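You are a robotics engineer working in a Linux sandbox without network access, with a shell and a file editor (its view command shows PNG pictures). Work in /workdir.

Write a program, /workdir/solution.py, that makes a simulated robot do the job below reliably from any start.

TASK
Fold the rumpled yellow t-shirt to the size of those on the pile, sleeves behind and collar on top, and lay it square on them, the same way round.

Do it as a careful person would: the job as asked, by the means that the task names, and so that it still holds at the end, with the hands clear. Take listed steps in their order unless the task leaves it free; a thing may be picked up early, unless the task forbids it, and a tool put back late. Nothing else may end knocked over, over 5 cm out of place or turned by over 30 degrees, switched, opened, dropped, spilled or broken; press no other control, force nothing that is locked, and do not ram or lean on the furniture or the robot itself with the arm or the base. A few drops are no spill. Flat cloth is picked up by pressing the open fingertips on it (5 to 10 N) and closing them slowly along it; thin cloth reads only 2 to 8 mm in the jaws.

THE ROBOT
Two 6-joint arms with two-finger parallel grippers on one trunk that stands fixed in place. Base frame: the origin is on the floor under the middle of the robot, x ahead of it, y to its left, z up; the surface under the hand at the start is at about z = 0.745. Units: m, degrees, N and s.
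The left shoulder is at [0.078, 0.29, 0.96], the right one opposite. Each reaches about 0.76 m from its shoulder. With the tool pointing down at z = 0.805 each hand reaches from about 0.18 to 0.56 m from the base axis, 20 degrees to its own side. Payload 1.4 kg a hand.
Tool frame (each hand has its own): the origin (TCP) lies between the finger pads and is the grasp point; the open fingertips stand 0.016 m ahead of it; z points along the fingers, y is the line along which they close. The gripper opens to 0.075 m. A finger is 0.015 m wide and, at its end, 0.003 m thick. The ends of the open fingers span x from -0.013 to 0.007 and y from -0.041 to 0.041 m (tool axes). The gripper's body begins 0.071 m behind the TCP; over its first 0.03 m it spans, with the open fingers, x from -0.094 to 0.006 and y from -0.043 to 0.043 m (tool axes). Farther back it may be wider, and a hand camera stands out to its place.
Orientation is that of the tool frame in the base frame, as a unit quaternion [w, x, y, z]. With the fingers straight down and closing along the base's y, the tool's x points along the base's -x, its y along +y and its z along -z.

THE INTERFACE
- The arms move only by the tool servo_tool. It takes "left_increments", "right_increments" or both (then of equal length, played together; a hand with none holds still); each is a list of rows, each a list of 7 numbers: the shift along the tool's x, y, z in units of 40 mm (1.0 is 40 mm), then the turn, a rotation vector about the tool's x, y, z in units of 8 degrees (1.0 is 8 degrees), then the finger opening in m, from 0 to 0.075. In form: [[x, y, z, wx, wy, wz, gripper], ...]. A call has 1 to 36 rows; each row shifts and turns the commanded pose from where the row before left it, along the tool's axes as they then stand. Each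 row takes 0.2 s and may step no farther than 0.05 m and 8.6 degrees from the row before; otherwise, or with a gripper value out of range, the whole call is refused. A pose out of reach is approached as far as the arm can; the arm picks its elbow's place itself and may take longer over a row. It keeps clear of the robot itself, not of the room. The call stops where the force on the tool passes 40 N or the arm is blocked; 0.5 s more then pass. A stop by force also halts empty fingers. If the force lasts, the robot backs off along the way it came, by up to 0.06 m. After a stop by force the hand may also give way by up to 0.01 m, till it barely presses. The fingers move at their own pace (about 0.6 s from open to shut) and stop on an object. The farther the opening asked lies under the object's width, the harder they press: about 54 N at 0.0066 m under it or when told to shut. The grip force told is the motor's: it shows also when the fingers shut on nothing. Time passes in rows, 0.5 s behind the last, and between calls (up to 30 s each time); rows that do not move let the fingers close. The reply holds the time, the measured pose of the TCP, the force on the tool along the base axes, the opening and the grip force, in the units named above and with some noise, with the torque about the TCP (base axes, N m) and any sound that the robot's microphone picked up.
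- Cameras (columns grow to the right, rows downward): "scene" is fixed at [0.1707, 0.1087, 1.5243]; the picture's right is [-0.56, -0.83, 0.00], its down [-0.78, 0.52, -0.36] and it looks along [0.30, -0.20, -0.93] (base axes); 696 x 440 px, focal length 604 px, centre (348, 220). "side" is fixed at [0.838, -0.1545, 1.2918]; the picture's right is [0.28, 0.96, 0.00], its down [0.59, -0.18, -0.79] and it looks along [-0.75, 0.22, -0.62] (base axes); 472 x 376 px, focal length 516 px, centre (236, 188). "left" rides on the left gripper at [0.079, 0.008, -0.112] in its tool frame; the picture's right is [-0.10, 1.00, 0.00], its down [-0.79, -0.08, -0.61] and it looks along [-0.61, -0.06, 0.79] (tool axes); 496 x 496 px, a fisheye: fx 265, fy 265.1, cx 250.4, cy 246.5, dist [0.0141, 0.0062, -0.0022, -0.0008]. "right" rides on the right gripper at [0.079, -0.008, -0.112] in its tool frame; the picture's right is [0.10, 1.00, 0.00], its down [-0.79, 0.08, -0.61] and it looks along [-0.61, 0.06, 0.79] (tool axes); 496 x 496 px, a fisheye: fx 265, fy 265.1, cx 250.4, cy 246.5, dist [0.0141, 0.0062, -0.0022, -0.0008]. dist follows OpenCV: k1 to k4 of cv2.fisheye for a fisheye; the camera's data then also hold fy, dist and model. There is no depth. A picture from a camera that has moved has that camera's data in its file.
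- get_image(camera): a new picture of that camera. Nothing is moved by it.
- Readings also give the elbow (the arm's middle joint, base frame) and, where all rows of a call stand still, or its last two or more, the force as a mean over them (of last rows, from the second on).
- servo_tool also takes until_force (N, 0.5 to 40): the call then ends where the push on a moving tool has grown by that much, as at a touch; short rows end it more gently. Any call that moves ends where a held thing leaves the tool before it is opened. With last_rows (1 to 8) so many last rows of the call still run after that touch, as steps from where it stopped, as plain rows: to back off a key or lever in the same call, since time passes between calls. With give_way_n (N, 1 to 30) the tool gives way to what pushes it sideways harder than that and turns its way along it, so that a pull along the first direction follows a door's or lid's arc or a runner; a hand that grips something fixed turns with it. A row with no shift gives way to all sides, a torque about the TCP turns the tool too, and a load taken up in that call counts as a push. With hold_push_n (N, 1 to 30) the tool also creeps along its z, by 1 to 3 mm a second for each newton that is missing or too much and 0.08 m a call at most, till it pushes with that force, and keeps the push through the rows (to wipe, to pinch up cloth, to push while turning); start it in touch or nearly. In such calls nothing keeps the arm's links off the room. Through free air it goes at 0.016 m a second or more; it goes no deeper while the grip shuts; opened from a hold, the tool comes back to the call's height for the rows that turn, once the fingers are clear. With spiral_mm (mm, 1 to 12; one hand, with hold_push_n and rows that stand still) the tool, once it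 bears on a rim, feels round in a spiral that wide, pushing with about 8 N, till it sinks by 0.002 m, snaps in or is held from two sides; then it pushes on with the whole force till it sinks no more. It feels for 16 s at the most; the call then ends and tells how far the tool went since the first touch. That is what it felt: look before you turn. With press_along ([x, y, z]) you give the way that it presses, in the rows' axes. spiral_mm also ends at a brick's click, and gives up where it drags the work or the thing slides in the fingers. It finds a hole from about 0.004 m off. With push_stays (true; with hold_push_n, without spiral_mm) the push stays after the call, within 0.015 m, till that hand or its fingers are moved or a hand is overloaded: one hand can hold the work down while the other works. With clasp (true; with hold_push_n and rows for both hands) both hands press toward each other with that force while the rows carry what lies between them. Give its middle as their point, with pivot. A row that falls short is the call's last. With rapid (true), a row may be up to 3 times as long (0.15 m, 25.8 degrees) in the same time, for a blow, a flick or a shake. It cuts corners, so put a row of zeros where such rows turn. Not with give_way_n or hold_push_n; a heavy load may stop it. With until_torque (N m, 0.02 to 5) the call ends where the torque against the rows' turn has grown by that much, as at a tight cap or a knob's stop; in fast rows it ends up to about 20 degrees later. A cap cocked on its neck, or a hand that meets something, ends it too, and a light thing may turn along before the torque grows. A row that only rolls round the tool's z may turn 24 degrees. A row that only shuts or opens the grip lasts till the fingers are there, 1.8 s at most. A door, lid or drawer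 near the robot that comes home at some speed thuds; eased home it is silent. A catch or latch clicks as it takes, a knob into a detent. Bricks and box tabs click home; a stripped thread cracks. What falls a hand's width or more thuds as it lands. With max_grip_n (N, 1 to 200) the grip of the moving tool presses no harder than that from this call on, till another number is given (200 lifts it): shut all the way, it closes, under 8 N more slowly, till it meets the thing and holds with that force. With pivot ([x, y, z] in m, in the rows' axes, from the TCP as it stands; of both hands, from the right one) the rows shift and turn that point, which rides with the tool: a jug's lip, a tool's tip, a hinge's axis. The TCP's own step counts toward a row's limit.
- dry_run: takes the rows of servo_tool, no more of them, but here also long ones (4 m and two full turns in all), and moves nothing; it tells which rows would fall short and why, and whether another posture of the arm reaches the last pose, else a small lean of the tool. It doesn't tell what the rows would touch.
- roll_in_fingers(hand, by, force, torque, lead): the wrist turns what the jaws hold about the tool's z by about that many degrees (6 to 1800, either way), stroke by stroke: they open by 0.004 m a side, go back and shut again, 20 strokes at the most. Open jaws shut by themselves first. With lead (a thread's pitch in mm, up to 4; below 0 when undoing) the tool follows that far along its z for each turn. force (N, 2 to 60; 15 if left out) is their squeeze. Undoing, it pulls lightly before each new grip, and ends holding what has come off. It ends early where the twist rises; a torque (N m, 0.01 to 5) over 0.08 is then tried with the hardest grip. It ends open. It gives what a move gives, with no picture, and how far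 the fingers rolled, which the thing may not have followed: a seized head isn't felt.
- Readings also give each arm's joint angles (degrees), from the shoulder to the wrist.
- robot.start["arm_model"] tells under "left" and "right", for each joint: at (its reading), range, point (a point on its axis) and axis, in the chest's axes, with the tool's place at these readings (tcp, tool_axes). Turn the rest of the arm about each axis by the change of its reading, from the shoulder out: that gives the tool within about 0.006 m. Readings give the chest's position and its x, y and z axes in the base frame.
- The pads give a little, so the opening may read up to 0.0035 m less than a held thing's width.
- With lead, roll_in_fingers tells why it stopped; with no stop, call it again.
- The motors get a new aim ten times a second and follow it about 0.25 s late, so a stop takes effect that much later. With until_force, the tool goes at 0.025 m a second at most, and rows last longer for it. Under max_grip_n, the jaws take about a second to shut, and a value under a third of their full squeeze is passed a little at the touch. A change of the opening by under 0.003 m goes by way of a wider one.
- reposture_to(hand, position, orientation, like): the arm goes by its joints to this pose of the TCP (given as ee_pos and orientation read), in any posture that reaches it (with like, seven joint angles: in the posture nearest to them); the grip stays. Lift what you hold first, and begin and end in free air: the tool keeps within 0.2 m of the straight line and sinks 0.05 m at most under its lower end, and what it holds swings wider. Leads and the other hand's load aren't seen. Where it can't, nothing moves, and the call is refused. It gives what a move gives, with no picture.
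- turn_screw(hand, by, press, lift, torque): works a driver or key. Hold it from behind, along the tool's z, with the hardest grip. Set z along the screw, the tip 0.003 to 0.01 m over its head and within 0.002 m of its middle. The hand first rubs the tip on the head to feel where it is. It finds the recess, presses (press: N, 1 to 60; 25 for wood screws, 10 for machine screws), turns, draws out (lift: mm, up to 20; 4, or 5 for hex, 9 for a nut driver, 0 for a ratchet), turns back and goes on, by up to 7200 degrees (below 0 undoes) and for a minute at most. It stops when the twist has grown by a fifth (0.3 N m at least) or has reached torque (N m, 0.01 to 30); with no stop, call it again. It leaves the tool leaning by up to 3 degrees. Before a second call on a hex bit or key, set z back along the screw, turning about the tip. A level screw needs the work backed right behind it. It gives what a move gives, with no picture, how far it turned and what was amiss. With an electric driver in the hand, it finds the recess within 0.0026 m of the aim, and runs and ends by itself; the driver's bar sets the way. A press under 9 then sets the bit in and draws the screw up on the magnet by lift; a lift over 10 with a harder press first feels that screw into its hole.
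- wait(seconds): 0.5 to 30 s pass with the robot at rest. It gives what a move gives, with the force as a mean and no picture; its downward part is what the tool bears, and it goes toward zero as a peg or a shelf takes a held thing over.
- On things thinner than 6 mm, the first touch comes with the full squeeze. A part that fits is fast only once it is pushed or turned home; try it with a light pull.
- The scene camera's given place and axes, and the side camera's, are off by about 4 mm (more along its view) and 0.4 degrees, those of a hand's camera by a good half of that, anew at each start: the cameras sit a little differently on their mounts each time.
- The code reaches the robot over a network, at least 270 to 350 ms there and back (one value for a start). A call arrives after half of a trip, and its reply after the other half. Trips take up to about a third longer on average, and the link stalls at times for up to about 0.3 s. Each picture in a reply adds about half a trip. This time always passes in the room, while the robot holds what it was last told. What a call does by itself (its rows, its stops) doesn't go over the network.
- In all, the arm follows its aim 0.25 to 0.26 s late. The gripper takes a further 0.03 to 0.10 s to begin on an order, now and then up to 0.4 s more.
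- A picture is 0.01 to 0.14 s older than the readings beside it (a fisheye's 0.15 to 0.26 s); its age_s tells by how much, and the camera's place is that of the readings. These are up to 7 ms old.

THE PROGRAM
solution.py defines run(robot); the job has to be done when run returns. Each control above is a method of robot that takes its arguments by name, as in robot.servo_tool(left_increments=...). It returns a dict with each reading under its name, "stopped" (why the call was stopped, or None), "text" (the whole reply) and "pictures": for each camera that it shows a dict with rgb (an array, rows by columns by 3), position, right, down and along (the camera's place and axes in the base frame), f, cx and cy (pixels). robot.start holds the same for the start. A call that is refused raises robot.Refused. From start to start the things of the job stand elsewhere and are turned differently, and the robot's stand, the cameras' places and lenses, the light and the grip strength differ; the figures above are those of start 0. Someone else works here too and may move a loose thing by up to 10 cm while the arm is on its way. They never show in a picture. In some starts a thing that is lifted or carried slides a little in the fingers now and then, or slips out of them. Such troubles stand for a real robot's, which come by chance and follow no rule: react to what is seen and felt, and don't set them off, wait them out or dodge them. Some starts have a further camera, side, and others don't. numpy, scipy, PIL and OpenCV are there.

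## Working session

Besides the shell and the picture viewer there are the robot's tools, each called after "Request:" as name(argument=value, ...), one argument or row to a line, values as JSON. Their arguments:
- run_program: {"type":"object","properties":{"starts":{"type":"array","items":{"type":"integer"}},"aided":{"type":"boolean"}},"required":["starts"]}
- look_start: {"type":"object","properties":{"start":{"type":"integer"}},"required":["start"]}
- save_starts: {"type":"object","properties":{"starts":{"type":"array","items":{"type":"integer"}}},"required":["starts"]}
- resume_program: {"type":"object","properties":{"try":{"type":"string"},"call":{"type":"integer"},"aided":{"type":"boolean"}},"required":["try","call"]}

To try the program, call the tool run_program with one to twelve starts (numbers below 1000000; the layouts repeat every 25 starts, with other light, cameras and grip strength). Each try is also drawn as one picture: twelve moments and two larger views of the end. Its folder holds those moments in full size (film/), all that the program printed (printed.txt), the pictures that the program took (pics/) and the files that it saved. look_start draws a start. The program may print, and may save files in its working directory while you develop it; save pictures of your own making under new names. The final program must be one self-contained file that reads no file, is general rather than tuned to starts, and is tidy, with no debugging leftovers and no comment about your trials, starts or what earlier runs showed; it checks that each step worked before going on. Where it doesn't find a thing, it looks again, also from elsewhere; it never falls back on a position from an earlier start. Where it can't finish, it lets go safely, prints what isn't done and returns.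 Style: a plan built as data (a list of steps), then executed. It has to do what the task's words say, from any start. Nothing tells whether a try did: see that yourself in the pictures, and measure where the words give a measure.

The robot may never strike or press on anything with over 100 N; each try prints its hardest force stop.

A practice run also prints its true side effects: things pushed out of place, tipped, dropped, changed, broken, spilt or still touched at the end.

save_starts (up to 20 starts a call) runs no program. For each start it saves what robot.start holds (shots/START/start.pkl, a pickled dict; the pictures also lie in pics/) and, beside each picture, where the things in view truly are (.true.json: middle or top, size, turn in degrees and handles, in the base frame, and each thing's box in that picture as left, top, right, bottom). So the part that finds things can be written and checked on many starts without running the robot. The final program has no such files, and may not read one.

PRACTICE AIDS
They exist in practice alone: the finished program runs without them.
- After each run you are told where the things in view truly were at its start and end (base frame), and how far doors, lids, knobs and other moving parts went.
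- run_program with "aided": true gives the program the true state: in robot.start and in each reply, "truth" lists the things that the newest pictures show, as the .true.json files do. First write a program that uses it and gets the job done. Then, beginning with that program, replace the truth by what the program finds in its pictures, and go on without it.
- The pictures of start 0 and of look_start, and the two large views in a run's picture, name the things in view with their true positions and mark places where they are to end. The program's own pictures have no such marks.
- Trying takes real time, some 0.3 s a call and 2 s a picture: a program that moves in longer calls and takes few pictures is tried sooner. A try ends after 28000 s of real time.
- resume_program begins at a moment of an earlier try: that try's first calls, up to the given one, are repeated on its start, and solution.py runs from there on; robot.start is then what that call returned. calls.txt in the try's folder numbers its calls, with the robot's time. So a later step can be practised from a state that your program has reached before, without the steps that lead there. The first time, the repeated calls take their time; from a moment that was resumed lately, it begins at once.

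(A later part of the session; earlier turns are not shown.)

```bash
cd /workdir; sed -n 1,420p dev/job.py
```

```text
from shirt import *
import dbg  #dbg

# ---------------------------------------------------------------- movements

SIDE = {"left": 1, "right": -1}
FAST = 0.10                 # metres a row in free air
PILE_TOP = TABLE + 0.042
PILE_SIZE = (0.184, 0.224)  # width and length of a folded shirt
FOLDED = folded_outline(*PILE_SIZE)
HEM_SPAN = 0.297            # between two hands that hold the hem's corners
TIME_LIMIT = 900.0

PARK = {"left": To([0.17, 0.47, 1.02], tool(35, 15), 0.0), "right": To([0.17, -0.47, 1.02], tool(-35, 15), 0.0)}
LOOK = {"left": To([0.37, 0.37, 1.10], tool(-30, 22, -60), 0.0), "right": To([0.37, -0.16, 1.10], tool(30, 22, 60), 0.0)}
ASIDE = {"left": To([0.22, 0.40, 1.05], tool(20, 15, -50)), "right": To([0.22, -0.40, 1.05], tool(-20, 15, 50))}
OVER_PILE = [{**LOOK, "right": To([0.38, -0.27, 1.10], tool(15, 24, -100), 0.0)},
             {**LOOK, "right": To([0.38, -0.27, 1.10], tool(-15, 24, 100), 0.0)}]
SIGHTS = [
    LOOK,
    {"left": To([0.25, 0.26, 0.96], tool(-60, 15)), "right": To([0.30, -0.28, 0.96], tool(60, 15))},
    {"left": To([0.55, 0.20, 0.92], tool(-15, 20, -30)), "right": To([0.53, -0.12, 0.92], tool(20, 20, 30))},
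    {"left": To([0.36, 0.16, 0.96], tool(0, 10, 20)), "right": To([0.30, -0.08, 0.90], tool(10, 5, -10))},
]


@dataclass
class Grip:
    """How one hand is to pinch an edge."""
    edge: Edge
    heads: tuple            # the tool leans toward one of these headings, rather the first, and closes across it
    lean: float = 0.0       # degrees at least
    depth: float = 0.028    # how far into the cloth the pinch reaches
    opening: float = 0.04
    scoop: float = 0.0      # degrees by which the outer finger is tipped down
    z: float = TABLE


@dataclass
class Line:
    """Where the two hands stand: their middle, and the heading from the right one to the left."""
    middle: tuple
    head: float = 90.0

    def ends(self, width):
        return {h: np.array(self.middle) + s * width / 2 * direction(self.head) for h, s in SIDE.items()}


@dataclass
class Lay:
    """The shirt hangs from both hands at one line and is drawn out over the table to another."""
    hang: Line
    end: Line
    heads: tuple            # of the left and the right tool at the end


def tips_at(r, xy, z, grip=None):
    return To(at(xy, z) - TIP * r[:, 2], r, grip)


def fingertips(arm):
    p, r = arm.pose()
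    return p + TIP * r[:, 2]


def end_grip(edge, depth=0.016, z=TABLE):
    """A pinch across a tip of the cloth."""
    return Grip(edge, tuple(sorted((heading(edge.inward), heading(-edge.inward)), key=abs)), 0, depth, 0.05, z=z)


def corner_grip(edge, twist):
    """A pinch along the diagonal of one of the hem's corners."""
    return Grip(edge, (heading(edge.inward) + twist, heading(edge.inward) - twist), 12, 0.032, 0.045)


def tool_choices(arm, xy, heads, lean=0.0):
    """Tool axes that reach this place of the table with both fingertips level, the best first."""
    bearing, reach = arm.bearing(xy), arm.reach(xy)
    options, given = [], []
    for off in range(-112, 113, 4):
        facing = np.cos(np.radians(off))
        pitches = [p for p in range(int(lean), 47) if reach + 0.043 * (facing - 1) - 0.0047 * p * facing < 0.457]
        off_trunk = abs(np.cos(np.radians(bearing + off))) <= np.interp(xy[0], [0.21, 0.29], [0.25, 1.0])
        if pitches and off_trunk:
            astray = min(abs(wrap(bearing + off - head)) + 25 * rank for rank, head in enumerate(heads))
            options.append((astray + 0.6 * pitches[0] + 0.12 * abs(off + 30 * SIDE[arm.name]), bearing + off, pitches[0]))
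    for _, head, pitch in sorted(options):
        if all(abs(head - other) > 14 for other in given):
            to = tips_at(tool(head, pitch), xy, TABLE + 0.03)
            p, r = arm.true_chain(arm.posture(to.p, to.r))[:2]
            if np.linalg.norm(p - to.p) < 0.002 and np.linalg.norm(turn_between(r, to.r)) < 0.06:
                given.append(head)
                log('   axes', arm.name, np.round(xy, 3), 'wanted', np.round(wrap(np.array(heads))), 'got', round(head), pitch)  #dbg
                yield to.r


def best_tool(arm, xy, heads, lean=0.0):
    return next(tool_choices(arm, xy, heads, lean), tool(arm.bearing(xy), 46))


def hanging(arm, xy, z):
    """The hand holds something up high, its camera to the outside."""
    pitch = np.interp(arm.reach(xy), [0.2, 0.7], [51, 85]) + (z - 1.2) * 100
    roll = np.interp(arm.reach(xy), [0.25, 0.4], [0, -60 * SIDE[arm.name]])
    return tips_at(tool(0.9 * arm.bearing(xy), min(pitch, 88), roll), xy, z)


def carrying(arms, frame, down, z, half):
    """Both hands hold one edge of the folded shirt, across the frame, leaning toward each other."""
    poses = {}
    for h, s in SIDE.items():
        xy = frame.place(s * half, down)
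        bearing, reach = arms[h].bearing(xy), arms[h].reach(xy)
        head = np.clip(wrap(frame.head - s * 85 - bearing), *np.interp(reach, [0.42, 0.62], [100, 20]) * np.array([-1, 1])) + bearing
        pitch = np.interp(reach, [0.5, 0.7], [24, 51]) + (z - 0.8) * np.interp(reach, [0.3, 0.6], [-40, 60])
        forward = np.radians(np.interp(z, [0.8, 1.0], [0, 22]) * np.interp(reach, [0.35, 0.55], [1, 0]))
        poses[h] = tips_at(turn(forward * np.cross(at(direction(bearing), 0.0), UP)) @ tool(head, pitch), xy, z)
    return poses


def shake(poses, stroke):
    down = Leg({h: To(np.array(to.p) - stroke * UP) for h, to in poses.items()}, 0.14)
    return [down, Leg(poses, 0.14)] * 2


def pinch_legs(arms, grips, axes):
    """Come down astride the edge, press on it and close along the table."""
    stages = [{} for _ in range(5)]
    for h, grip in grips.items():
        way = at(grip.edge.inward, 0.0)
        r = turn(np.radians(grip.scoop) * np.cross(way, UP)) @ axes[h]
        span, slant = grip.opening * abs(r[:, 1] @ way), grip.opening / 2 * abs(r[2, 1]) * UP
        touch = at(grip.edge.xy, grip.z) + (grip.depth - span / 2) * way + slant - TIP * r[:, 2]
        sink = np.interp(arms[h].reach(touch), [0.22, 0.55], [0.008, 0.016])
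        # A pressing arm gives way outward from its shoulder, so the push is aimed back by as much.
        pressed = touch - sink * UP - 0.75 * sink * at(direction(arms[h].bearing(touch)), 0.0)
        poses = [To(touch + 0.07 * UP, r, grip.opening), To(touch + 0.06 * UP, r), To(touch + 0.012 * UP, r),
                 To(pressed, r), To(pressed + 0.25 * span * way - slant + 0.001 * UP, r, 0.0)]
        for stage, pose in zip(stages, poses):
            stage[h] = pose
    return [Leg(stages[0], FAST), Leg(stages[1]), Leg(stages[2]), Leg(stages[3], rows=2), Leg(stages[4], rows=4)]


def release_legs(ends, z, sweep, opening=0.035):
    """Let go at each hand's (axes, place, way), stroke the freed end flat along the way, and rise."""
    def stage(along, height, grip=None):
        return {h: tips_at(r, xy + along * way, z + height, grip) for h, (r, xy, way) in ends.items()}

    return [Leg(stage(0.008, 0.004, opening), rows=3), Leg(stage(0.008 + sweep, 0.002), 0.02), Leg(stage(0.014 + sweep, 0.075))]


def fold_legs(arms, ends, height, z, sweep):
    """Carry what is pinched over in an arc to each hand's (axes, place), and let it go there."""
    starts = {h: (arms[h].aim()[1], fingertips(arms[h])[:2]) for h in ends}
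    legs, count = [], 6 if height < 0.1 else 8
    for share in np.arange(1, count + 1) / count:
        along = 0.3 * (1 - np.cos(np.pi * share)) + 0.4 * share
        level = TABLE + (z - TABLE) * share + height * np.sin(np.pi * share)
        legs.append(Leg({h: tips_at(turn(share * turn_between(r, ends[h][0])) @ r, xy + (ends[h][1] - xy) * along, level)
                         for h, (r, xy) in starts.items()}, 0.035))
    return legs + release_legs({h: (r, xy, unit(xy - starts[h][1])) for h, (r, xy) in ends.items()}, z, sweep)


# ---------------------------------------------------------------- the job

class Unfinished(Exception):
    """The job cannot be brought to its end."""


class Job:
    def __init__(self, robot):
        self.body = Body(robot)
        self.arms, self.move = self.body.arms, self.body.move
        self.grain = self.pile = self.views = self.mask = self.frame = None
        self.moves = [None]     # the unfolding moves made so far
        self.put_down = {}      # where each hand let go at the end of the last one
        self.missed = []        # where pinches have failed since then

    # ---- looking

    def hand_view(self, hand, z):
        """A hand camera's view, set right by the grain of the table where that shows."""
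        picture = self.body.picture(hand)
        found = match_grain(View(picture), self.grain, 1.4)
        return View(moved(picture, found[0]) if found else picture, z)

    def survey(self, z=TABLE + 0.003):
        """Find the shirt, from all three cameras; if it doesn't show, from elsewhere."""
        for sight in [LOOK, *OVER_PILE, *SIGHTS[1:]]:
            self.move(Leg(sight, FAST), Leg({}, rows=2))
            self.views = [View(self.body.picture("scene"), z)] + [self.hand_view(h, z) for h in HANDS]
            self.mask = shirt_mask(self.views)
            dbg.truth(); save('survey', dbg.draw(self.views, self.mask)); dbg.state(self)  #dbg
            if area(self.mask) > 0.008:
                return
        raise Unfinished("the yellow shirt is nowhere to be seen")

    def calibrate(self):
        """Learn how the arms truly stand, by matching the table's grain between the cameras."""
        self.move(Leg(PARK, FAST))
        self.grain = View(self.body.picture("scene")).grain()
        learnt = dict.fromkeys(HANDS, 0)
        for sight in SIGHTS:
            self.move(Leg(sight, FAST), Leg({}, rows=2))
            for h, arm in self.arms.items():
                view = View(self.body.picture(h))
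                found = match_grain(view, self.grain, 3.5 if learnt[h] else 8.4)
                if found:
                    learnt[h] += arm.learn(view.picture["position"], *found)
        for h in HANDS:
            if not learnt[h]:
                print(f"The {h} arm could not be calibrated and goes by its readings.")

    def look_at_pile(self, z, sights=OVER_PILE):
        views = []
        for sight in sights:
            self.move(Leg(sight, FAST), Leg({}, rows=2))
            views.append(self.hand_view("right", z))
        return views

    def find_pile(self):
        for sights in (OVER_PILE, SIGHTS):
            views = self.look_at_pile(PILE_TOP - 0.007, sights)
            share, frame = fit_pile(views, FOLDED)
            log('pile', share, frame, ST.get('pile')); save('pile', dbg.draw(views, fill(frame.place(*FOLDED.T)) if frame else None))  #dbg
            if share > 0.8:
                self.pile = frame
                return
        raise Unfinished("the pile is nowhere to be seen")

    # ---- holding

    def holds(self, hand):
        return self.arms[hand].grip < 0.001 and self.arms[hand].width > 0.0008

    def reach_for(self, grips):
        """The legs that make these pinches; None if the arms cannot."""
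        choices = {h: tool_choices(self.arms[h], g.edge.xy + g.depth / 2 * g.edge.inward, g.heads, g.lean)
                   for h, g in grips.items()}
        axes, short = {}, list(grips)
        # A dry run goes by the fingers as they stand.
        if any(self.arms[h].grip < g.opening for h, g in grips.items()):
            self.move(Leg({h: To(grip=g.opening + 0.006) for h, g in grips.items()}, rows=2))
        for _ in range(6):
            axes.update({h: next(choices[h], None) for h in short if h in grips})
            if any(r is None for r in axes.values()):
                break
            legs = pinch_legs(self.arms, grips, axes)
            short = self.body.falling_short(*legs)
            if not short:
                return legs
        return None

    def pinch(self, grips, legs=None):
        """Take hold; a hand that comes up empty tries again a little deeper in the cloth."""
        for _ in range(3):
            legs = legs or self.reach_for(grips)
            if not legs:
                raise Trouble("the place to pinch is out of reach")
            try:
                self.move(*legs)
                grips = {h: replace(g, depth=g.depth + 0.012) for h, g in grips.items() if not self.holds(h)}
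            except Trouble as trouble:
                print(f"A pinch was cut short: {trouble}")
            if not grips:
                return
            log('REPINCH', list(grips))  #dbg
            self.rise(grips)
            legs = None
        raise Trouble("the fingers did not get hold of the cloth")

    def rise(self, hands):
        """Open these hands where they are, and lift them off."""
        self.move(Leg({h: To(self.arms[h].pose()[0] + 0.008 * UP, grip=0.045) for h in hands}, rows=3),
                  Leg({h: To(self.arms[h].pose()[0] + 0.12 * UP) for h in hands}))
        self.body.settle()

    def carry(self, *legs):
        """Move with cloth in hand, and make sure that it is still there."""
        hands = [h for h in HANDS if self.holds(h)]
        self.move(*legs)
        if not all(self.holds(h) for h in hands):
            raise Trouble("the cloth slipped out of the fingers")

    def let_go(self):
        """Put down whatever the hands hold, and bring them into free air."""
        for _ in range(3):
            try:
                low = [h for h in HANDS if fingertips(self.arms[h])[2] < PILE_TOP + 0.06]
                if low:
                    self.rise(low)
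                self.body.settle()
                if any(self.holds(h) for h in HANDS):
                    places = Line((0.40, 0.15)).ends(0.26)
                    self.move(Leg({h: hanging(self.arms[h], xy, 1.2) for h, xy in places.items()}, 0.07),
                              Leg({h: tips_at(tool(0, 15), xy, TABLE + 0.05) for h, xy in places.items()}, 0.06),
                              Leg({h: To(grip=0.05) for h in HANDS}))
                self.move(Leg(LOOK, 0.07))
                return
            except Trouble as trouble:
                print(f"While letting go: {trouble}")

    # ---- unfolding

    def room(self):
        """How far to the left the work has to move to keep off the pile."""
        return float(np.clip(self.pile.place(*FOLDED.T)[:, 1].max() + 0.14, 0.0, 0.10))

    def course(self, name, width):
        shift = self.room()
        if name == "away":
            return Lay(Line((0.21, 0.145 + shift)), Line((0.633, 0.048 + 0.5 * shift), 76), (-45, 35))
        if name == "aside":
            return Lay(Line((0.57, 0.30), 42), Line((0.42, -0.025 + shift), 12), (-55, 90))
        y = max(0.12, width / 2 - 0.10) + shift
        return Lay(Line((0.69, y - 0.02)), Line((0.29, y)), (-92, 92))

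    @staticmethod
    def hem_moves(corners, face_up):
        """Ways to lay the shirt down by its hem: face down and away, or else aside, so as to change hands."""
        if len(corners) == 2:
            for name, (left, right) in (("away", corners[::1 if face_up else -1]), ("aside", corners[::-1 if face_up else 1])):
                if left.xy[1] > right.xy[1] - 0.09:
                    twist = 90 if face_up == (name == "aside") else -90
                    yield name, {"left": corner_grip(left, twist), "right": corner_grip(right, -twist)}

    @staticmethod
    def pair_moves(name, a, b):
        """Ways to spread the shirt between two of its ends."""
        for left, right in sorted([(a, b), (b, a)], key=lambda pair: -pair[0].xy[1]):
            if left.xy[1] > right.xy[1] - 0.09 and np.linalg.norm(a.xy - b.xy) > 0.17:
                yield name, {"left": end_grip(left), "right": end_grip(right)}

    def free_ends(self):
        """The hem's corners and the cuffs, where the shirt lies open enough to tell them."""
        if area(self.mask) < 0.074:
            return {}
        flat, frame = fit_outline(self.mask, OUTLINE)
        share, lie = max((flat + 0.03, Lie(frame, 0.0, 1.0)), fit_folded(self.mask), key=lambda fit: fit[0])
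        ends = free_ends(self.mask, lie) if share > 0.86 else {}
        log('   fit', round(share, 2), round(area(self.mask), 3), round(lie.frame.head), round(lie.way), round(lie.offset, 2), {k: e.xy.round(3).tolist() for k, e in ends.items()}, round(area(print_mask(self.views)) * 1e4))  #dbg
        return ends

    def known_moves(self, ends):
        """The moves that the ends which could be told apart allow."""
        if ("hem", 1) in ends and ("hem", -1) in ends:
            corners = hem_corners(self.mask, ends["hem", 1].xy, ends["hem", -1].xy)
            yield from self.hem_moves(corners, area(print_mask(self.views)) > 0.0004)
        if ("cuff", 1) in ends and ("cuff", -1) in ends:
            yield from self.pair_moves("cuffs", ends["cuff", 1], ends["cuff", -1])
        for sign in (1, -1):
            if ("hem", sign) in ends and ("cuff", sign) in ends:
                yield from self.pair_moves("side", ends["hem", sign], ends["cuff", sign])

    def blind_moves(self, outer):
        """Two-handed moves by the outline alone: what hung lowest in the last move is mostly a true corner."""
        cells = cells_of(self.mask)
        if len(self.put_down) == 2:
            a, b = self.put_down.values()
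            apex = max(outer, key=lambda tip: abs((tip.xy - a) @ across(b - a)))
            held = [max(outer, key=lambda tip: tip.xy @ way) for way in (a - b, b - a)]
            for end in sorted(held, key=lambda tip: len(around(cells, tip.xy, 0.05))):
                yield from self.pair_moves("apex", apex, end)
        elif self.put_down:
            a, b = max(combinations(outer, 2), key=lambda pair: np.linalg.norm(pair[0].xy - pair[1].xy))
            log('   string', round(np.linalg.norm(a.xy - b.xy), 3))  #dbg
            if np.linalg.norm(a.xy - b.xy) > 0.39:
                yield from self.pair_moves("ends", a, b)

    def unfolding_moves(self):
        """What could be done with the shirt as it lies, by name and grips, the most useful first."""
        last, outer, ends = self.moves[-1], tips(self.mask), {}
        if last == "aside":
            yield from self.hem_moves(hem_corners(self.mask, *self.put_down.values()), True)
        if "string" in self.moves[-10:] or len(self.moves) < 10:
            ends = self.free_ends()
            known = list(self.known_moves(ends))
            yield from (move for move in known if move[0] != last)
            if self.moves[-3:] != ["apex"] * 3:
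                yield from self.blind_moves(outer)
            yield from (move for move in known if move[0] == last)
        middle = cells_of(self.mask).mean(0)
        origin = np.mean(list(self.put_down.values()) or [middle], 0)
        outer.sort(key=lambda tip: -np.linalg.norm(tip.xy - origin))
        heap = np.linalg.norm(outer[0].xy - middle) < 0.11
        for hand in HANDS:
            for tip in [*ends.values(), *outer[:10]]:
                on_pile = fill(self.pile.place(*FOLDED.T))[tuple(to_cell(tip.xy + 0.02 * tip.inward).astype(int)[::-1])]
                yield "string", {hand: end_grip(tip, 0.022 if heap else 0.016, PILE_TOP if on_pile else TABLE)}

    def string_out(self, hand):
        """Shake the shirt out from the one hand that holds it, and draw it out along the table."""
        other, shift = HANDS[hand == "left"], self.room()
        top, end = np.array([0.52, -0.08 + shift]), np.array([0.32, 0.42 + shift] if hand == "left" else [0.38, 0.15])
        high = {hand: To(at(top, 1.28), tool(self.arms[hand].bearing(top), 88))}
        r, way = tool(self.arms[hand].bearing(end) * 0.5, 5), unit(end - top)
        self.carry(Leg({hand: To(self.arms[hand].pose()[0] + 0.10 * UP), other: ASIDE[other]}, 0.07), Leg(high, 0.07),
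                   *shake(high, 0.08), Leg({hand: tips_at(r, end - 0.05 * way, TABLE + 0.07)}, 0.06),
                   Leg({hand: tips_at(r, end, TABLE + 0.02)}))
        self.move(*release_legs({hand: (r, end, way)}, TABLE + 0.02, 0.012, 0.05))
        self.put_down = {hand: end}
        return "string"

    def span(self):
        return float(np.linalg.norm(fingertips(self.arms["left"]) - fingertips(self.arms["right"])))

    def held(self, line, width, z):
        return {h: hanging(self.arms[h], xy, z) for h, xy in line.ends(width).items()}

    def stretch(self, line, z):
        """Lift the shirt and draw the hands apart till it holds them back; the width that it has between them."""
        legs = [Leg({h: To(self.arms[h].pose()[0] + 0.08 * UP) for h in HANDS}, 0.06)]
        for width in np.arange(max(self.span() + 0.035, 0.2), 0.60, 0.04):
            self.carry(*legs, Leg(self.held(line, width, z), 0.07))
            legs, short = [], width - self.span()
            log('   stretch', round(width, 3), round(short, 3))  #dbg
            if short > 0.02:
                return min(self.span() - 0.25 * short, 0.50)
        return 0.50
```

```bash
cd /workdir; sed -n 420,900p dev/job.py; cat dev/dbg.py
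```

```text
    def lay(self, name):
        """Shake the shirt out between both hands, and lay it down; the name of the move that it has become."""
        middle = Line((0.47, 0.13))
        width = self.stretch(middle, 1.24)
        if name in ("away", "aside") and abs(width - HEM_SPAN) > 0.05:
            name = "ends"
        lay, level = self.course(name, width), TABLE + np.interp(width, [0.35, 0.42], [0.42, 0.37])
        log('   LAY', name, round(width, 3))  #dbg
        ends = lay.end.ends(width - 0.012)
        back = across(direction(lay.end.head))
        back *= np.sign(back @ np.subtract(lay.hang.middle, lay.end.middle))
        inward = {h: unit(back - s * direction(lay.end.head)) for h, s in SIDE.items()}
        axes = {h: best_tool(self.arms[h], ends[h] - 0.02 * back, (head,), 10) for h, head in zip(HANDS, lay.heads)}
        high = self.held(middle, width, 1.24)
        self.carry(Leg(high), *shake(high, 0.06), Leg(self.held(lay.hang, width, level + 0.03), 0.05),
                   Leg(self.held(lay.hang, width, level + 0.02), rows=2))
        self.move(Leg(self.held(lay.hang, width, level - 0.01)),
                  Leg({h: tips_at(axes[h], xy + 0.07 * back, TABLE + 0.03) for h, xy in lay.end.ends(width).items()}, 0.05),
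                  Leg({h: tips_at(axes[h], ends[h], TABLE + 0.012) for h in HANDS}, 0.025),
                  *release_legs({h: (axes[h], ends[h], unit(-back - inward[h])) for h in HANDS}, TABLE + 0.012, 0.02))
        self.put_down = {h: ends[h] - 0.025 * inward[h] for h in HANDS}
        return name

    def lies_ready(self):
        """Whether the shirt's body lies flat and face down, its collar toward the robot."""
        if area(self.mask) < 0.11:
            return False
        share, f = fit_outline(self.mask, OUTLINE)
        wanted, self.frame = fill(f.place(*OUTLINE.T)), f
        chest, skirt = (overlap(self.mask & part, wanted & part) for part in (f.patch(0.14, -0.08, 0.23), f.patch(0.3, 0.23, 0.5)))
        log('   flat', round(share, 3), round(chest, 3), round(skirt, 3), round(area(self.mask), 3), f, round(area(print_mask(self.views)) * 1e4))  #dbg
        return (share > 0.86 and chest > 0.95 and skirt > 0.92 and area(print_mask(self.views)) < 0.0004
                and abs(wrap(f.head - 165)) < 14 and f.top[0] > 0.195 and self.arms["right"].reach(f.place(0.07, LENGTH)) < 0.655)

    def lay_out(self):
        self.survey()
        while not self.lies_ready():
            if self.body.time > TIME_LIMIT:
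                raise Unfinished("the shirt did not come to lie flat in time")
            for name, grips in self.unfolding_moves():
                log('MOVE?', name, {h: g.edge.xy.round(3).tolist() for h, g in grips.items()})  #dbg
                places = [grip.edge.xy for grip in grips.values()]
                legs = all(np.linalg.norm(xy - old) > 0.02 for xy in places for old in self.missed) and self.reach_for(grips)
                if legs:
                    break
            else:
                raise Unfinished("no end of the shirt can be reached")
            self.missed = self.missed[-2:] + places
            self.pinch(grips, legs)
            self.missed, self.put_down = [], {}
            self.moves.append("dropped")
            self.moves[-1] = self.string_out(*grips) if name == "string" else self.lay(name)
            self.survey()
        self.moves.append("folded")
        self.put_down = {}

    # ---- folding; the shirt's collar is toward the robot, so each hand works at the side opposite in sign

    def refit(self, outline, z, least, failure):
        """Look at the shirt and make sure that it has this outline."""
        self.survey(z)
        share, self.frame = fit_outline(self.mask, outline, [self.frame.head])
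        log('   refit', round(share, 3), self.frame)  #dbg
        if share < least:
            raise Trouble(failure)

    def fold_in(self, hand, edge, inward, side, down, height, z, sweep):
        """Pinch this hand's edge of the shirt and turn it over, to so far from the middle and from the collar."""
        f = self.frame
        self.pinch({hand: Grip(Edge(edge, inward), (f.head + 180,))})
        to = f.place(-SIDE[hand] * side, down)
        axes = best_tool(self.arms[hand], to + 0.03 * inward, (f.head + 180,))
        self.move(*fold_legs(self.arms, {hand: (axes, to)}, height, z, sweep), Leg({hand: LOOK[hand]}, FAST))

    def fold_sleeves(self):
        f = self.frame
        for h, s in SIDE.items():
            edge = rim(self.mask, f.place(0.0, 0.132), -s * f.left)
            out = abs(f.measure(edge)[0]) - PILE_SIZE[0] / 2
            self.fold_in(h, edge, s * f.left, PILE_SIZE[0] / 2 - out + 0.030, 0.135, 0.55 * out + 0.01, TABLE + 0.017 - 0.003 * s, 0.05)
        self.refit(FLARED, TABLE + 0.008, 0.80, "the sleeves did not stay folded in")

    def fold_hem_corners(self):
        f = self.frame
        for h, s in SIDE.items():
            corner = tip_near(self.mask, f.place(-s * 0.14, LENGTH - 0.015), unit(f.up + s * f.left))
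            if not corner:
                raise Trouble("a corner of the hem is not where it should be")
            edge = rim(self.mask, f.place(0.0, f.measure(corner.xy)[1] - 0.025), -s * f.left)
            log('   corner', np.round(f.measure(corner.xy), 3), np.round(f.measure(edge), 3))  #dbg
            self.fold_in(h, edge, s * f.left, 0.056, LENGTH - 0.019, 0.04, TABLE + 0.012, 0.03)
        self.refit(folded_outline(PILE_SIZE[0], LENGTH), TABLE + 0.010, 0.80, "the hem's corners did not stay folded in")

    def fold_in_half(self):
        f, grips = self.frame, {}
        for h, s in SIDE.items():
            corner = tip_near(self.mask, f.place(-s * 0.088, LENGTH), unit(f.up + s * f.left))
            if not corner:
                raise Trouble("a corner of the hem is not where it should be")
            grips[h] = Grip(corner, (f.head + 180 - s * 45,), 25, 0.036, 0.048)
        self.pinch(grips)
        dbg.peek(self, 'grip', HANDS)  #dbg
        half = self.span() / 2 + 0.002
        log('   half', half)  #dbg
        ends = {h: (tool(f.head + 180 - s * 100, 32), f.place(-s * half, 0.048)) for h, s in SIDE.items()}
        self.move(*fold_legs(self.arms, ends, 0.13, TABLE + 0.022, 0.028))
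        self.refit(FOLDED, TABLE + 0.012, 0.74, "the shirt did not stay folded in half")
        

    def stack(self):
        """Lift the folded shirt by its collar end, and turn it over onto the pile."""
        f, half = self.frame, 0.07
        length = f.measure(rim(self.mask, f.place(0.0, 0.1), -f.up))[1]
        self.pinch({h: Grip(Edge(rim(self.mask, f.place(-s * half, 0.1), f.up), -f.up), (f.head + 180 - s * 90,), 24, 0.042, 0.058, 6)
                    for h, s in SIDE.items()})
        dbg.peek(self, 'grip', HANDS)  #dbg
        turned = Frame(f.place(0.0, length), wrap(f.head + 180))
        half += 0.002

        def over(frame, down, z):
            return carrying(self.arms, frame, down, z, half)

        self.carry(Leg(over(turned, length - 0.06, 0.86)), Leg(over(turned, 0.06, 0.96)), Leg(over(turned, 0.06, 1.06)))
        dbg.peek(self, 'hang', ('side', 'left'))  #dbg
        g = self.pile
        self.carry(Leg(over(g, 0.17, 1.06)), Leg(over(g, 0.235, 1.04), 0.02), Leg({}, rows=2))
        dbg.peek(self, 'above', ('scene', 'left', 'right'))  #dbg
        end = over(g, 0.035, PILE_TOP + 0.018)
        self.move(Leg(over(g, 0.235, PILE_TOP + 0.19), 0.02), Leg(over(g, 0.08, PILE_TOP + 0.055), 0.025), Leg(end, 0.02),
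                  *release_legs({h: (end[h].r, g.place(s * half, 0.035), g.up) for h, s in SIDE.items()}, PILE_TOP + 0.02, 0.025, 0.05))

    def check(self):
        """Measure the shirt against the pile."""
        views = self.look_at_pile(PILE_TOP + 0.012)
        mask = shirt_mask(views)
        save('end', dbg.draw(views, mask, self.pile.place(*FOLDED.T))); save('end_right', views[0].picture['rgb']); dbg.truth()  #dbg
        self.move(Leg(PARK, FAST))
        dbg.peek(self, 'end', ('scene', 'side'))  #dbg
        side, down = self.pile.measure(cells_of(mask))
        log('END', np.percentile(side, [0.3, 99.7]).round(3), np.percentile(down, [0.3, 99.7]).round(3), overlap(mask, fill(self.pile.place(*FOLDED.T))))  #dbg


@dataclass
class Step:
    """One step of the plan, and the step to go back to if it goes wrong."""
    what: str
    do: object
    fall_back: object = None


PLAN = [
    Step("calibrate the arms", Job.calibrate),
    Step("find the pile", Job.find_pile),
    Step("lay the shirt out flat, face down", Job.lay_out),
    Step("fold the sleeves in", Job.fold_sleeves, Job.lay_out),
    Step("fold the hem's corners in", Job.fold_hem_corners, Job.lay_out),
    Step("fold the hem up to the collar", Job.fold_in_half, Job.lay_out),
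    Step("look at the pile again", Job.find_pile),
    Step("turn the shirt over onto the pile", Job.stack, Job.lay_out),
    Step("check the result", Job.check, Job.lay_out),
]


def run(robot, job=None, index=0):
    job = job or Job(robot)
    while index < len(PLAN):
        step = PLAN[index]
        log('STEP', step.what, job.body.time)  #dbg
        try:
            if job.body.time > TIME_LIMIT + 200:
                raise Unfinished("the time is up")
            step.do(job)
            index += 1
        except (Trouble, robot.Refused) as trouble:
            print(f"Could not {step.what}: {trouble}. Trying again.")
            log('TROUBLE', trouble)  #dbg
            job.let_go()
            if step.fall_back and ST.get('once'): return  #dbg
            if step.fall_back:
                index = [other.do for other in PLAN].index(step.fall_back)
        except Unfinished as reason:
            job.let_go()
            print(f"Stopped, as {reason}. Not done: " + "; ".join(other.what for other in PLAN[index:]) + ".")
            return
    print("The shirt lies folded on the pile.")
import time,pickle,os,re
import numpy as np,cv2
T0=time.time(); ST={'t':0,'n':0,'truth':None,'calls':0,'on':os.getcwd().startswith('/workdir/runs')}
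def log(*a):
    if ST['on']:
        with open('log.txt','a') as f: print(*a,file=f)
    elif ST.get('verbose',True): print(*a)
def start_number():
    m=re.search(r'start(\d+)',os.getcwd()); return int(m.group(1)) if m else 0
def save(name,rgb):
    ST['n']+=1
    if ST['on']: cv2.imwrite(f'd{ST["n"]:03d}_{name}.jpg',np.ascontiguousarray(rgb[...,::-1]),[1,92])
    log('saved',ST['n'],name)
def keep(body,reply,plan=None,picture=None,camera=None):
    ST['calls']+=1
    for t in reply.get('truth',[]) or []:
        if 'yellow' in t['name']: ST['truth']=t
        if 'red' in t['name']: ST['pile']=t
    if plan is not None:
        s=f"#{ST['calls']} [{time.time()-T0:.0f}s cpu{time.process_time():.1f} t={reply['time_s']}] n={len(plan)}"
        for h in plan[-1]:
            a=body.arms[h]; p=a.pose()[0]
            s+=f" | {h[0]} {p.round(3).tolist()} e{((p-a.aim()[0])*1000).round().astype(int).tolist()} F{a.force.round().astype(int).tolist()} w{a.width*1000:.1f}"
        log(s)
        ex=[x for x in reply['text'].split('\n') if not x.startswith(('left_','right_','time_s','chest','left joints','right joints','stops so far'))]
        if ex: log('   TXT',ex)
    else:
        if ST['on']: pickle.dump(dict(camera=camera,picture=picture,truth=ST['truth'],angles={h:a.angles for h,a in body.arms.items()},errors={h:a.errors for h,a in body.arms.items()},width={h:a.width for h,a in body.arms.items()}),open(f"p{ST['calls']:03d}.pkl",'wb'))
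        log(f"#{ST['calls']} pic {camera}")
def truth():
    t=ST['truth']
    if t: log('   truth',t['own_corners'],'neck',t['neck'],'open',t['lies_open'],'top',t['top_z'])
    return t

def restore(body_cls,robot,src,call):
    b=body_cls.__new__(body_cls); b.robot=robot
    b.arms,ST['truth'],ST['pile']=pickle.load(open(f'/workdir/runs/{src}/s{call:03d}.pkl','rb')); ST['calls']=call
    return b

def draw(views, mask=None, marks=()):
    from core import SHAPE,morph,to_cell
    num = np.zeros(SHAPE+(3,), np.float32); den = np.zeros(SHAPE, np.float32)+1e-9
    for v in views:
        w = ((0.001/np.maximum(v.blur, 0.001))**4*v.inside*np.where(morph(v.yellow|v.wood|v.red, cv2.MORPH_CLOSE, 0.016), 1, 1e-4)).astype(np.float32)
        num += w[..., None]*v.rgb; den += w
    im = (num/den[..., None]).astype(np.uint8)
    if mask is not None:
        cv2.drawContours(im, cv2.findContours(morph(mask,cv2.MORPH_DILATE,0.002).astype(np.uint8), cv2.RETR_EXTERNAL, cv2.CHAIN_APPROX_NONE)[0], -1, (0, 255, 255), 1)
    t = ST['truth']
    if t:
        for i, c in enumerate(t['own_corners']+[t['neck']]):
            cv2.circle(im, tuple(int(v) for v in to_cell(c)), 2, [(255,0,0),(255,0,0),(0,0,255),(0,0,255),(255,0,255)][i], -1)
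    for m in marks: cv2.drawMarker(im, tuple(int(v) for v in to_cell(m)), (0,255,0), cv2.MARKER_CROSS, 9)
    return im
def peek(job,name,cams=('side',)):
    for cam in cams:
        if cam in job.body.robot.start['pictures'] or cam!='side': save(name+'_'+cam, job.body.picture(cam)['rgb'])
    truth()
def state(job):
    """everything needed to go on from this call"""
    if ST['on']:
        d={k:v for k,v in vars(job).items() if k not in('body','arms','move','views')}
        d['arms']={h:vars(a) for h,a in job.arms.items()}; d['time']=job.body.time; d['pics']=[(v.picture,v.z) for v in job.views or []]
        d['frame']=job.frame and (job.frame.top,job.frame.head); d['pile']=job.pile and (job.pile.top,job.pile.head)
        pickle.dump((d,ST['truth'],ST.get('pile')),open(f"j{ST['calls']:03d}.pkl",'wb')); log('STATE',ST['calls'])
def revive(job_cls,robot,src,call):
    import core,shirt
    d,ST['truth'],ST['pile']=pickle.load(open(f'/workdir/runs/{src}/j{call:03d}.pkl','rb')); ST['calls']=call
    b=core.Body.__new__(core.Body); b.robot=robot; b.adrift=set(); b.time=d.pop('time'); b.arms={}
    for h,v in d.pop('arms').items():
        b.arms[h]=core.Arm.__new__(core.Arm); vars(b.arms[h]).update(v)
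    j=job_cls.__new__(job_cls); j.views=[core.View(*p) for p in d.pop('pics')]; vars(j).update(d)
    j.frame=j.frame and shirt.Frame(*j.frame); j.pile=j.pile and shirt.Frame(*j.pile)
    j.body=b; j.arms=b.arms; j.move=b.move
    return j
```

```bash
cd /workdir; cat dev/fin.py dev/lg.sh dev/surv.py dev/zz.py dev/grips.py dev/mont.py; ls runs | tail -20; ls runs/026_start84 | head -100
```

```text
"""fin.py run start...: strip, package, end of each try"""
import sys,os,pickle,re,glob
from job import *
from zoom import fine
run=sys.argv[1]; rows=[]; N=int(os.environ.get('N',380))
def view(d,k,c,half,z):
    p=pickle.load(open(f'{d}/p{k:03d}.pkl','rb')); box=(c[0]-half,c[0]+half,c[1]-half,c[1]+half); res=2*half/N
    im=cv2.resize(fine(p['picture'],box,res,z),(N,N)); t=p['truth']
    if t:
        for i,q in enumerate(t['own_corners']+[t['neck']]):
            cv2.circle(im,(int((box[3]-q[1])/res),int((box[1]-q[0])/res)),2,[(255,0,0),(255,0,0),(0,0,255),(0,0,255),(255,0,255)][i],-1)
    cv2.putText(im,f"{d.split('start')[-1]}:{k}",(3,14),0,0.45,(0,255,0),1); return im
for s in sys.argv[2:]:
    d=f'/workdir/runs/{run}_start{s}'; L=open(d+'/log.txt').read()
    def after(step,cam):
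        i=L.rfind('STEP '+step)
        m=i>=0 and re.search(r'#(\d+) pic '+cam+r'\n(?:   grain.*\n)?(?!saved \d+ (?:grip|hang|above))',L[i:])
        return m and int(m.group(1))
    row=[]
    i=L.rfind('STEP fold the sleeves'); m=re.findall(r'#(\d+) pic left',L[:i])
    pile=re.findall(r'pile [\d.]+ Frame\(top=array\(\[ *([-\d.]+), *([-\d.]+) *\]\), head=np.float64\(([-\d.]+)',L)
    ims=[(int(m[-1]) if m and i>0 else None,(0.44,0.1),0.27,0.75),(after("fold the hem's",'left'),(0.44,0.1),0.27,0.755),(after('fold the hem up','left'),(0.34,0.13),0.16,0.765)]
    if pile:
        x,y,h=map(float,pile[-1]); c=np.array([x,y])-0.112*direction(h)
        i=L.rfind('STEP check'); ks=re.findall(r'#(\d+) pic (?:right|scene)',L[i:]) if i>0 else []
        ims+=[(int(k),c,0.16,0.805) for k in ks[-2:]]
    row=[view(d,*a) if a[0] else np.zeros((N,N,3),np.uint8) for a in ims]
    rows.append(np.hstack(row+[np.zeros((N,N,3),np.uint8)]*(5-len(row))))
cv2.imwrite('/workdir/pics/v.jpg',np.vstack(rows)[...,::-1],[1,92])
#!/bin/bash
run=$1; shift
for s in "$@"; do echo "=== $s"; grep -E "MOVE\?|LAY|fit |flat |TROUBLE|TXT|string|REPINCH|saved|END|half" runs/${run}_start$s/log.txt | grep -v STEP | sed -e 's/np.float64//g' -e 's/saved \([0-9]*\) \(.*\)/[\1]/' -e 's/Frame(top=array//' -e 's/\(\.[0-9][0-9][0-9]\)[0-9]*/\1/g' -e "s/'//g" | cut -c1-${W:-150} | tr '\n' ' ' | sed -e 's/ \[\([0-9]*\)\] /\n[\1] /g' -e 's/  */ /g'; echo; done
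"""surv.py run starts... : one row of surveys per start"""
import sys,glob,cv2,numpy as np,os
run=sys.argv[1]; sel=os.environ.get('SEL','*'); last=int(os.environ.get('LAST',99)); sc=float(os.environ.get('SC',1.0))
dirs=[f'/workdir/runs/{run}_start{s}' for s in sys.argv[2:]] or sorted(glob.glob(f'/workdir/runs/{run}_*'))
box=eval(os.environ.get('BOX','(70,370,40,410)'))
rows=[]
for d in dirs:
    ims=[]
    for f in sorted(glob.glob(d+f'/d{sel}.jpg'))[-last:]:
        im=cv2.imread(f)
        if im.shape[:2]==(380,570): im=im[box[0]:box[1],box[2]:box[3]]
        else: im=cv2.resize(im,(box[3]-box[2],box[1]-box[0]),interpolation=cv2.INTER_AREA)
        im=cv2.resize(im,None,fx=sc,fy=sc,interpolation=cv2.INTER_AREA if sc<1 else cv2.INTER_CUBIC)
        lab=d.split('start')[-1]+' '+os.path.basename(f)[1:-4]
        cv2.putText(im,lab,(3,14),0,0.45,(0,0,0),3); cv2.putText(im,lab,(3,14),0,0.45,(0,255,0),1)
        ims.append(im)
    if ims: rows.append(ims)
cols=int(os.environ.get('COLS',0))
if cols:
    flat=[i for r in rows for i in r]; rows=[flat[i:i+cols] for i in range(0,len(flat),cols)]
n=max(map(len,rows))
cv2.imwrite('/workdir/pics/v.jpg',np.vstack([np.hstack(r+[np.zeros_like(r[0])]*(n-len(r))) for r in rows]),[1,90])
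"""zz.py run:start:call[,call..] ... [env BOX, RES, Z]: fine top views of the pictures taken at these calls"""
import sys,os,pickle
from job import *
from zoom import fine
box=eval(os.environ.get('BOX','(0.2,0.74,-0.14,0.40)')); res=float(os.environ.get('RES',0.0012)); z=float(os.environ.get('Z',0.753))
rows=[]
for a in sys.argv[1:]:
    r,s,ks=a.split(':'); row=[]
    for k in ks.split(','):
        p=pickle.load(open(f'/workdir/runs/{r}_start{s}/p{int(k):03d}.pkl','rb'))
        im=fine(p['picture'],box,res,z)
        t=p['truth']
        if t:
            for i,c in enumerate(t['own_corners']+[t['neck']]):
                cv2.circle(im,(int((box[3]-c[1])/res),int((box[1]-c[0])/res)),3,[(255,0,0),(255,0,0),(0,0,255),(0,0,255),(255,0,255)][i],-1)
        cv2.putText(im,f'{r}:{s}:{k}',(3,14),0,0.45,(0,255,0),1)
        row.append(im)
    rows.append(row)
n=max(map(len,rows))
cv2.imwrite('/workdir/pics/v.jpg',np.vstack([np.hstack(r+[np.zeros_like(r[0])]*(n-len(r))) for r in rows])[...,::-1],[1,92])
import re,sys,glob,numpy as np
for d in sorted(sum((glob.glob(f'/workdir/runs/{r}_*') for r in sys.argv[1:]),[])):
    L=open(d+'/log.txt').read().split('\n'); T=None; out=[]; mv=None; k=0
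    for i,l in enumerate(L):
        m=re.match(r'   truth (\[\[.*\]\]) neck (\[.*?\]) open ([\d.]+)',l)
        if m: T=np.array(eval(m.group(1))+[eval(m.group(2))]); op=m.group(3)
        m=re.match(r'saved (\d+) survey',l)
        if m: k=int(m.group(1)); out.append(f'\n  [{k}] open {op}')
        m=re.match(r'MOVE\? (\w+) (\{.*\})',l)
        if m: mv=(m.group(1),eval(m.group(2)))
        if mv and re.match(r'#\d+ \[',l) and re.search(r'n=(\d+)',l) and int(re.search(r'n=(\d+)',l).group(1))>8:
            s=mv[0]
            for h,xy in mv[1].items():
                w=re.search(r'\| '+h[0]+r' .*? w([\d.]+)',l)
                dd=np.linalg.norm(T[:,:2]-xy,axis=1)
                s+=f" {h[0]} w{w.group(1) if w else '?'} ("+' '.join(f'{n}{x*100:.0f}' for n,x in zip(('H','h','C','c','N'),dd) if x<0.075)+')'
            out.append(s); mv=None
    print(d.split('/')[-1],' '.join(out).replace('\n  ','|'))
import pickle,sys,cv2,numpy as np
def tile(ims,cols,w,h):
    rows=(len(ims)+cols-1)//cols
    o=np.zeros((rows*h,cols*w,3),np.uint8)
    for i,im in enumerate(ims):
        s=min(w/im.shape[1],h/im.shape[0])
        r=cv2.resize(im,None,fx=s,fy=s,interpolation=cv2.INTER_AREA if s<1 else cv2.INTER_CUBIC)[:h,:w]
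        o[i//cols*h:i//cols*h+r.shape[0],i%cols*w:i%cols*w+r.shape[1]]=r
    return o
if __name__=='__main__':
  for cam in ['scene','right','left']:
    ims=[]
    for i in range(12):
        s=pickle.load(open(f'shots/{i}/start.pkl','rb'))
        im=s['pictures'][cam]['rgb'][...,::-1].copy()
        cv2.putText(im,str(i),(5,25),0,1,(0,255,0),2)
        ims.append(im)
        if cam=='scene':
            print(i,{c:(p['rgb'].shape,np.round(p['position'],2).tolist(),p['f']) for c,p in s['pictures'].items() if c in('scene','side')})
    cv2.imwrite(f'dev/m_{cam}.png',tile(ims,4,480,360 if cam=='scene' else 480))
019_start30
019_start31
019_start32
020_start0
021_start26
022_start26
022_start53
022_start54
022_start58
022_start59
022_start60
023_start54
024_start54
025_start54
026_start75
026_start77
026_start80
026_start82
026_start84
026_start86
calls.txt
d001_pile.jpg
d002_survey.jpg
d003_survey.jpg
d004_survey.jpg
d005_survey.jpg
d006_survey.jpg
d007_survey.jpg
d008_survey.jpg
d009_survey.jpg
d010_grip_left.jpg
d011_grip_right.jpg
d012_survey.jpg
d013_pile.jpg
d014_grip_left.jpg
d015_grip_right.jpg
d016_hang_side.jpg
d017_hang_left.jpg
d018_above_scene.jpg
d019_above_left.jpg
d020_above_right.jpg
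d021_end.jpg
d022_end_right.jpg
d023_end_scene.jpg
d024_end_side.jpg
film
film.png
j022.pkl
j031.pkl
j045.pkl
j057.pkl
j067.pkl
j078.pkl
j090.pkl
j102.pkl
j112.pkl
log.txt
p002.pkl
p004.pkl
p005.pkl
p007.pkl
p008.pkl
p010.pkl
p011.pkl
p013.pkl
p014.pkl
p016.pkl
p018.pkl
p020.pkl
p021.pkl
p022.pkl
p029.pkl
p030.pkl
p031.pkl
p043.pkl
p044.pkl
p045.pkl
p055.pkl
p056.pkl
p057.pkl
p065.pkl
p066.pkl
p067.pkl
p076.pkl
p077.pkl
p078.pkl
p088.pkl
p089.pkl
p090.pkl
p100.pkl
p101.pkl
p102.pkl
p106.pkl
p107.pkl
p110.pkl
p111.pkl
p112.pkl
p114.pkl
p116.pkl
p120.pkl
p121.pkl
p123.pkl
p124.pkl
p126.pkl
p127.pkl
p128.pkl
p131.pkl
p133.pkl
p135.pkl
p136.pkl
pics
printed.txt
solution.py
```

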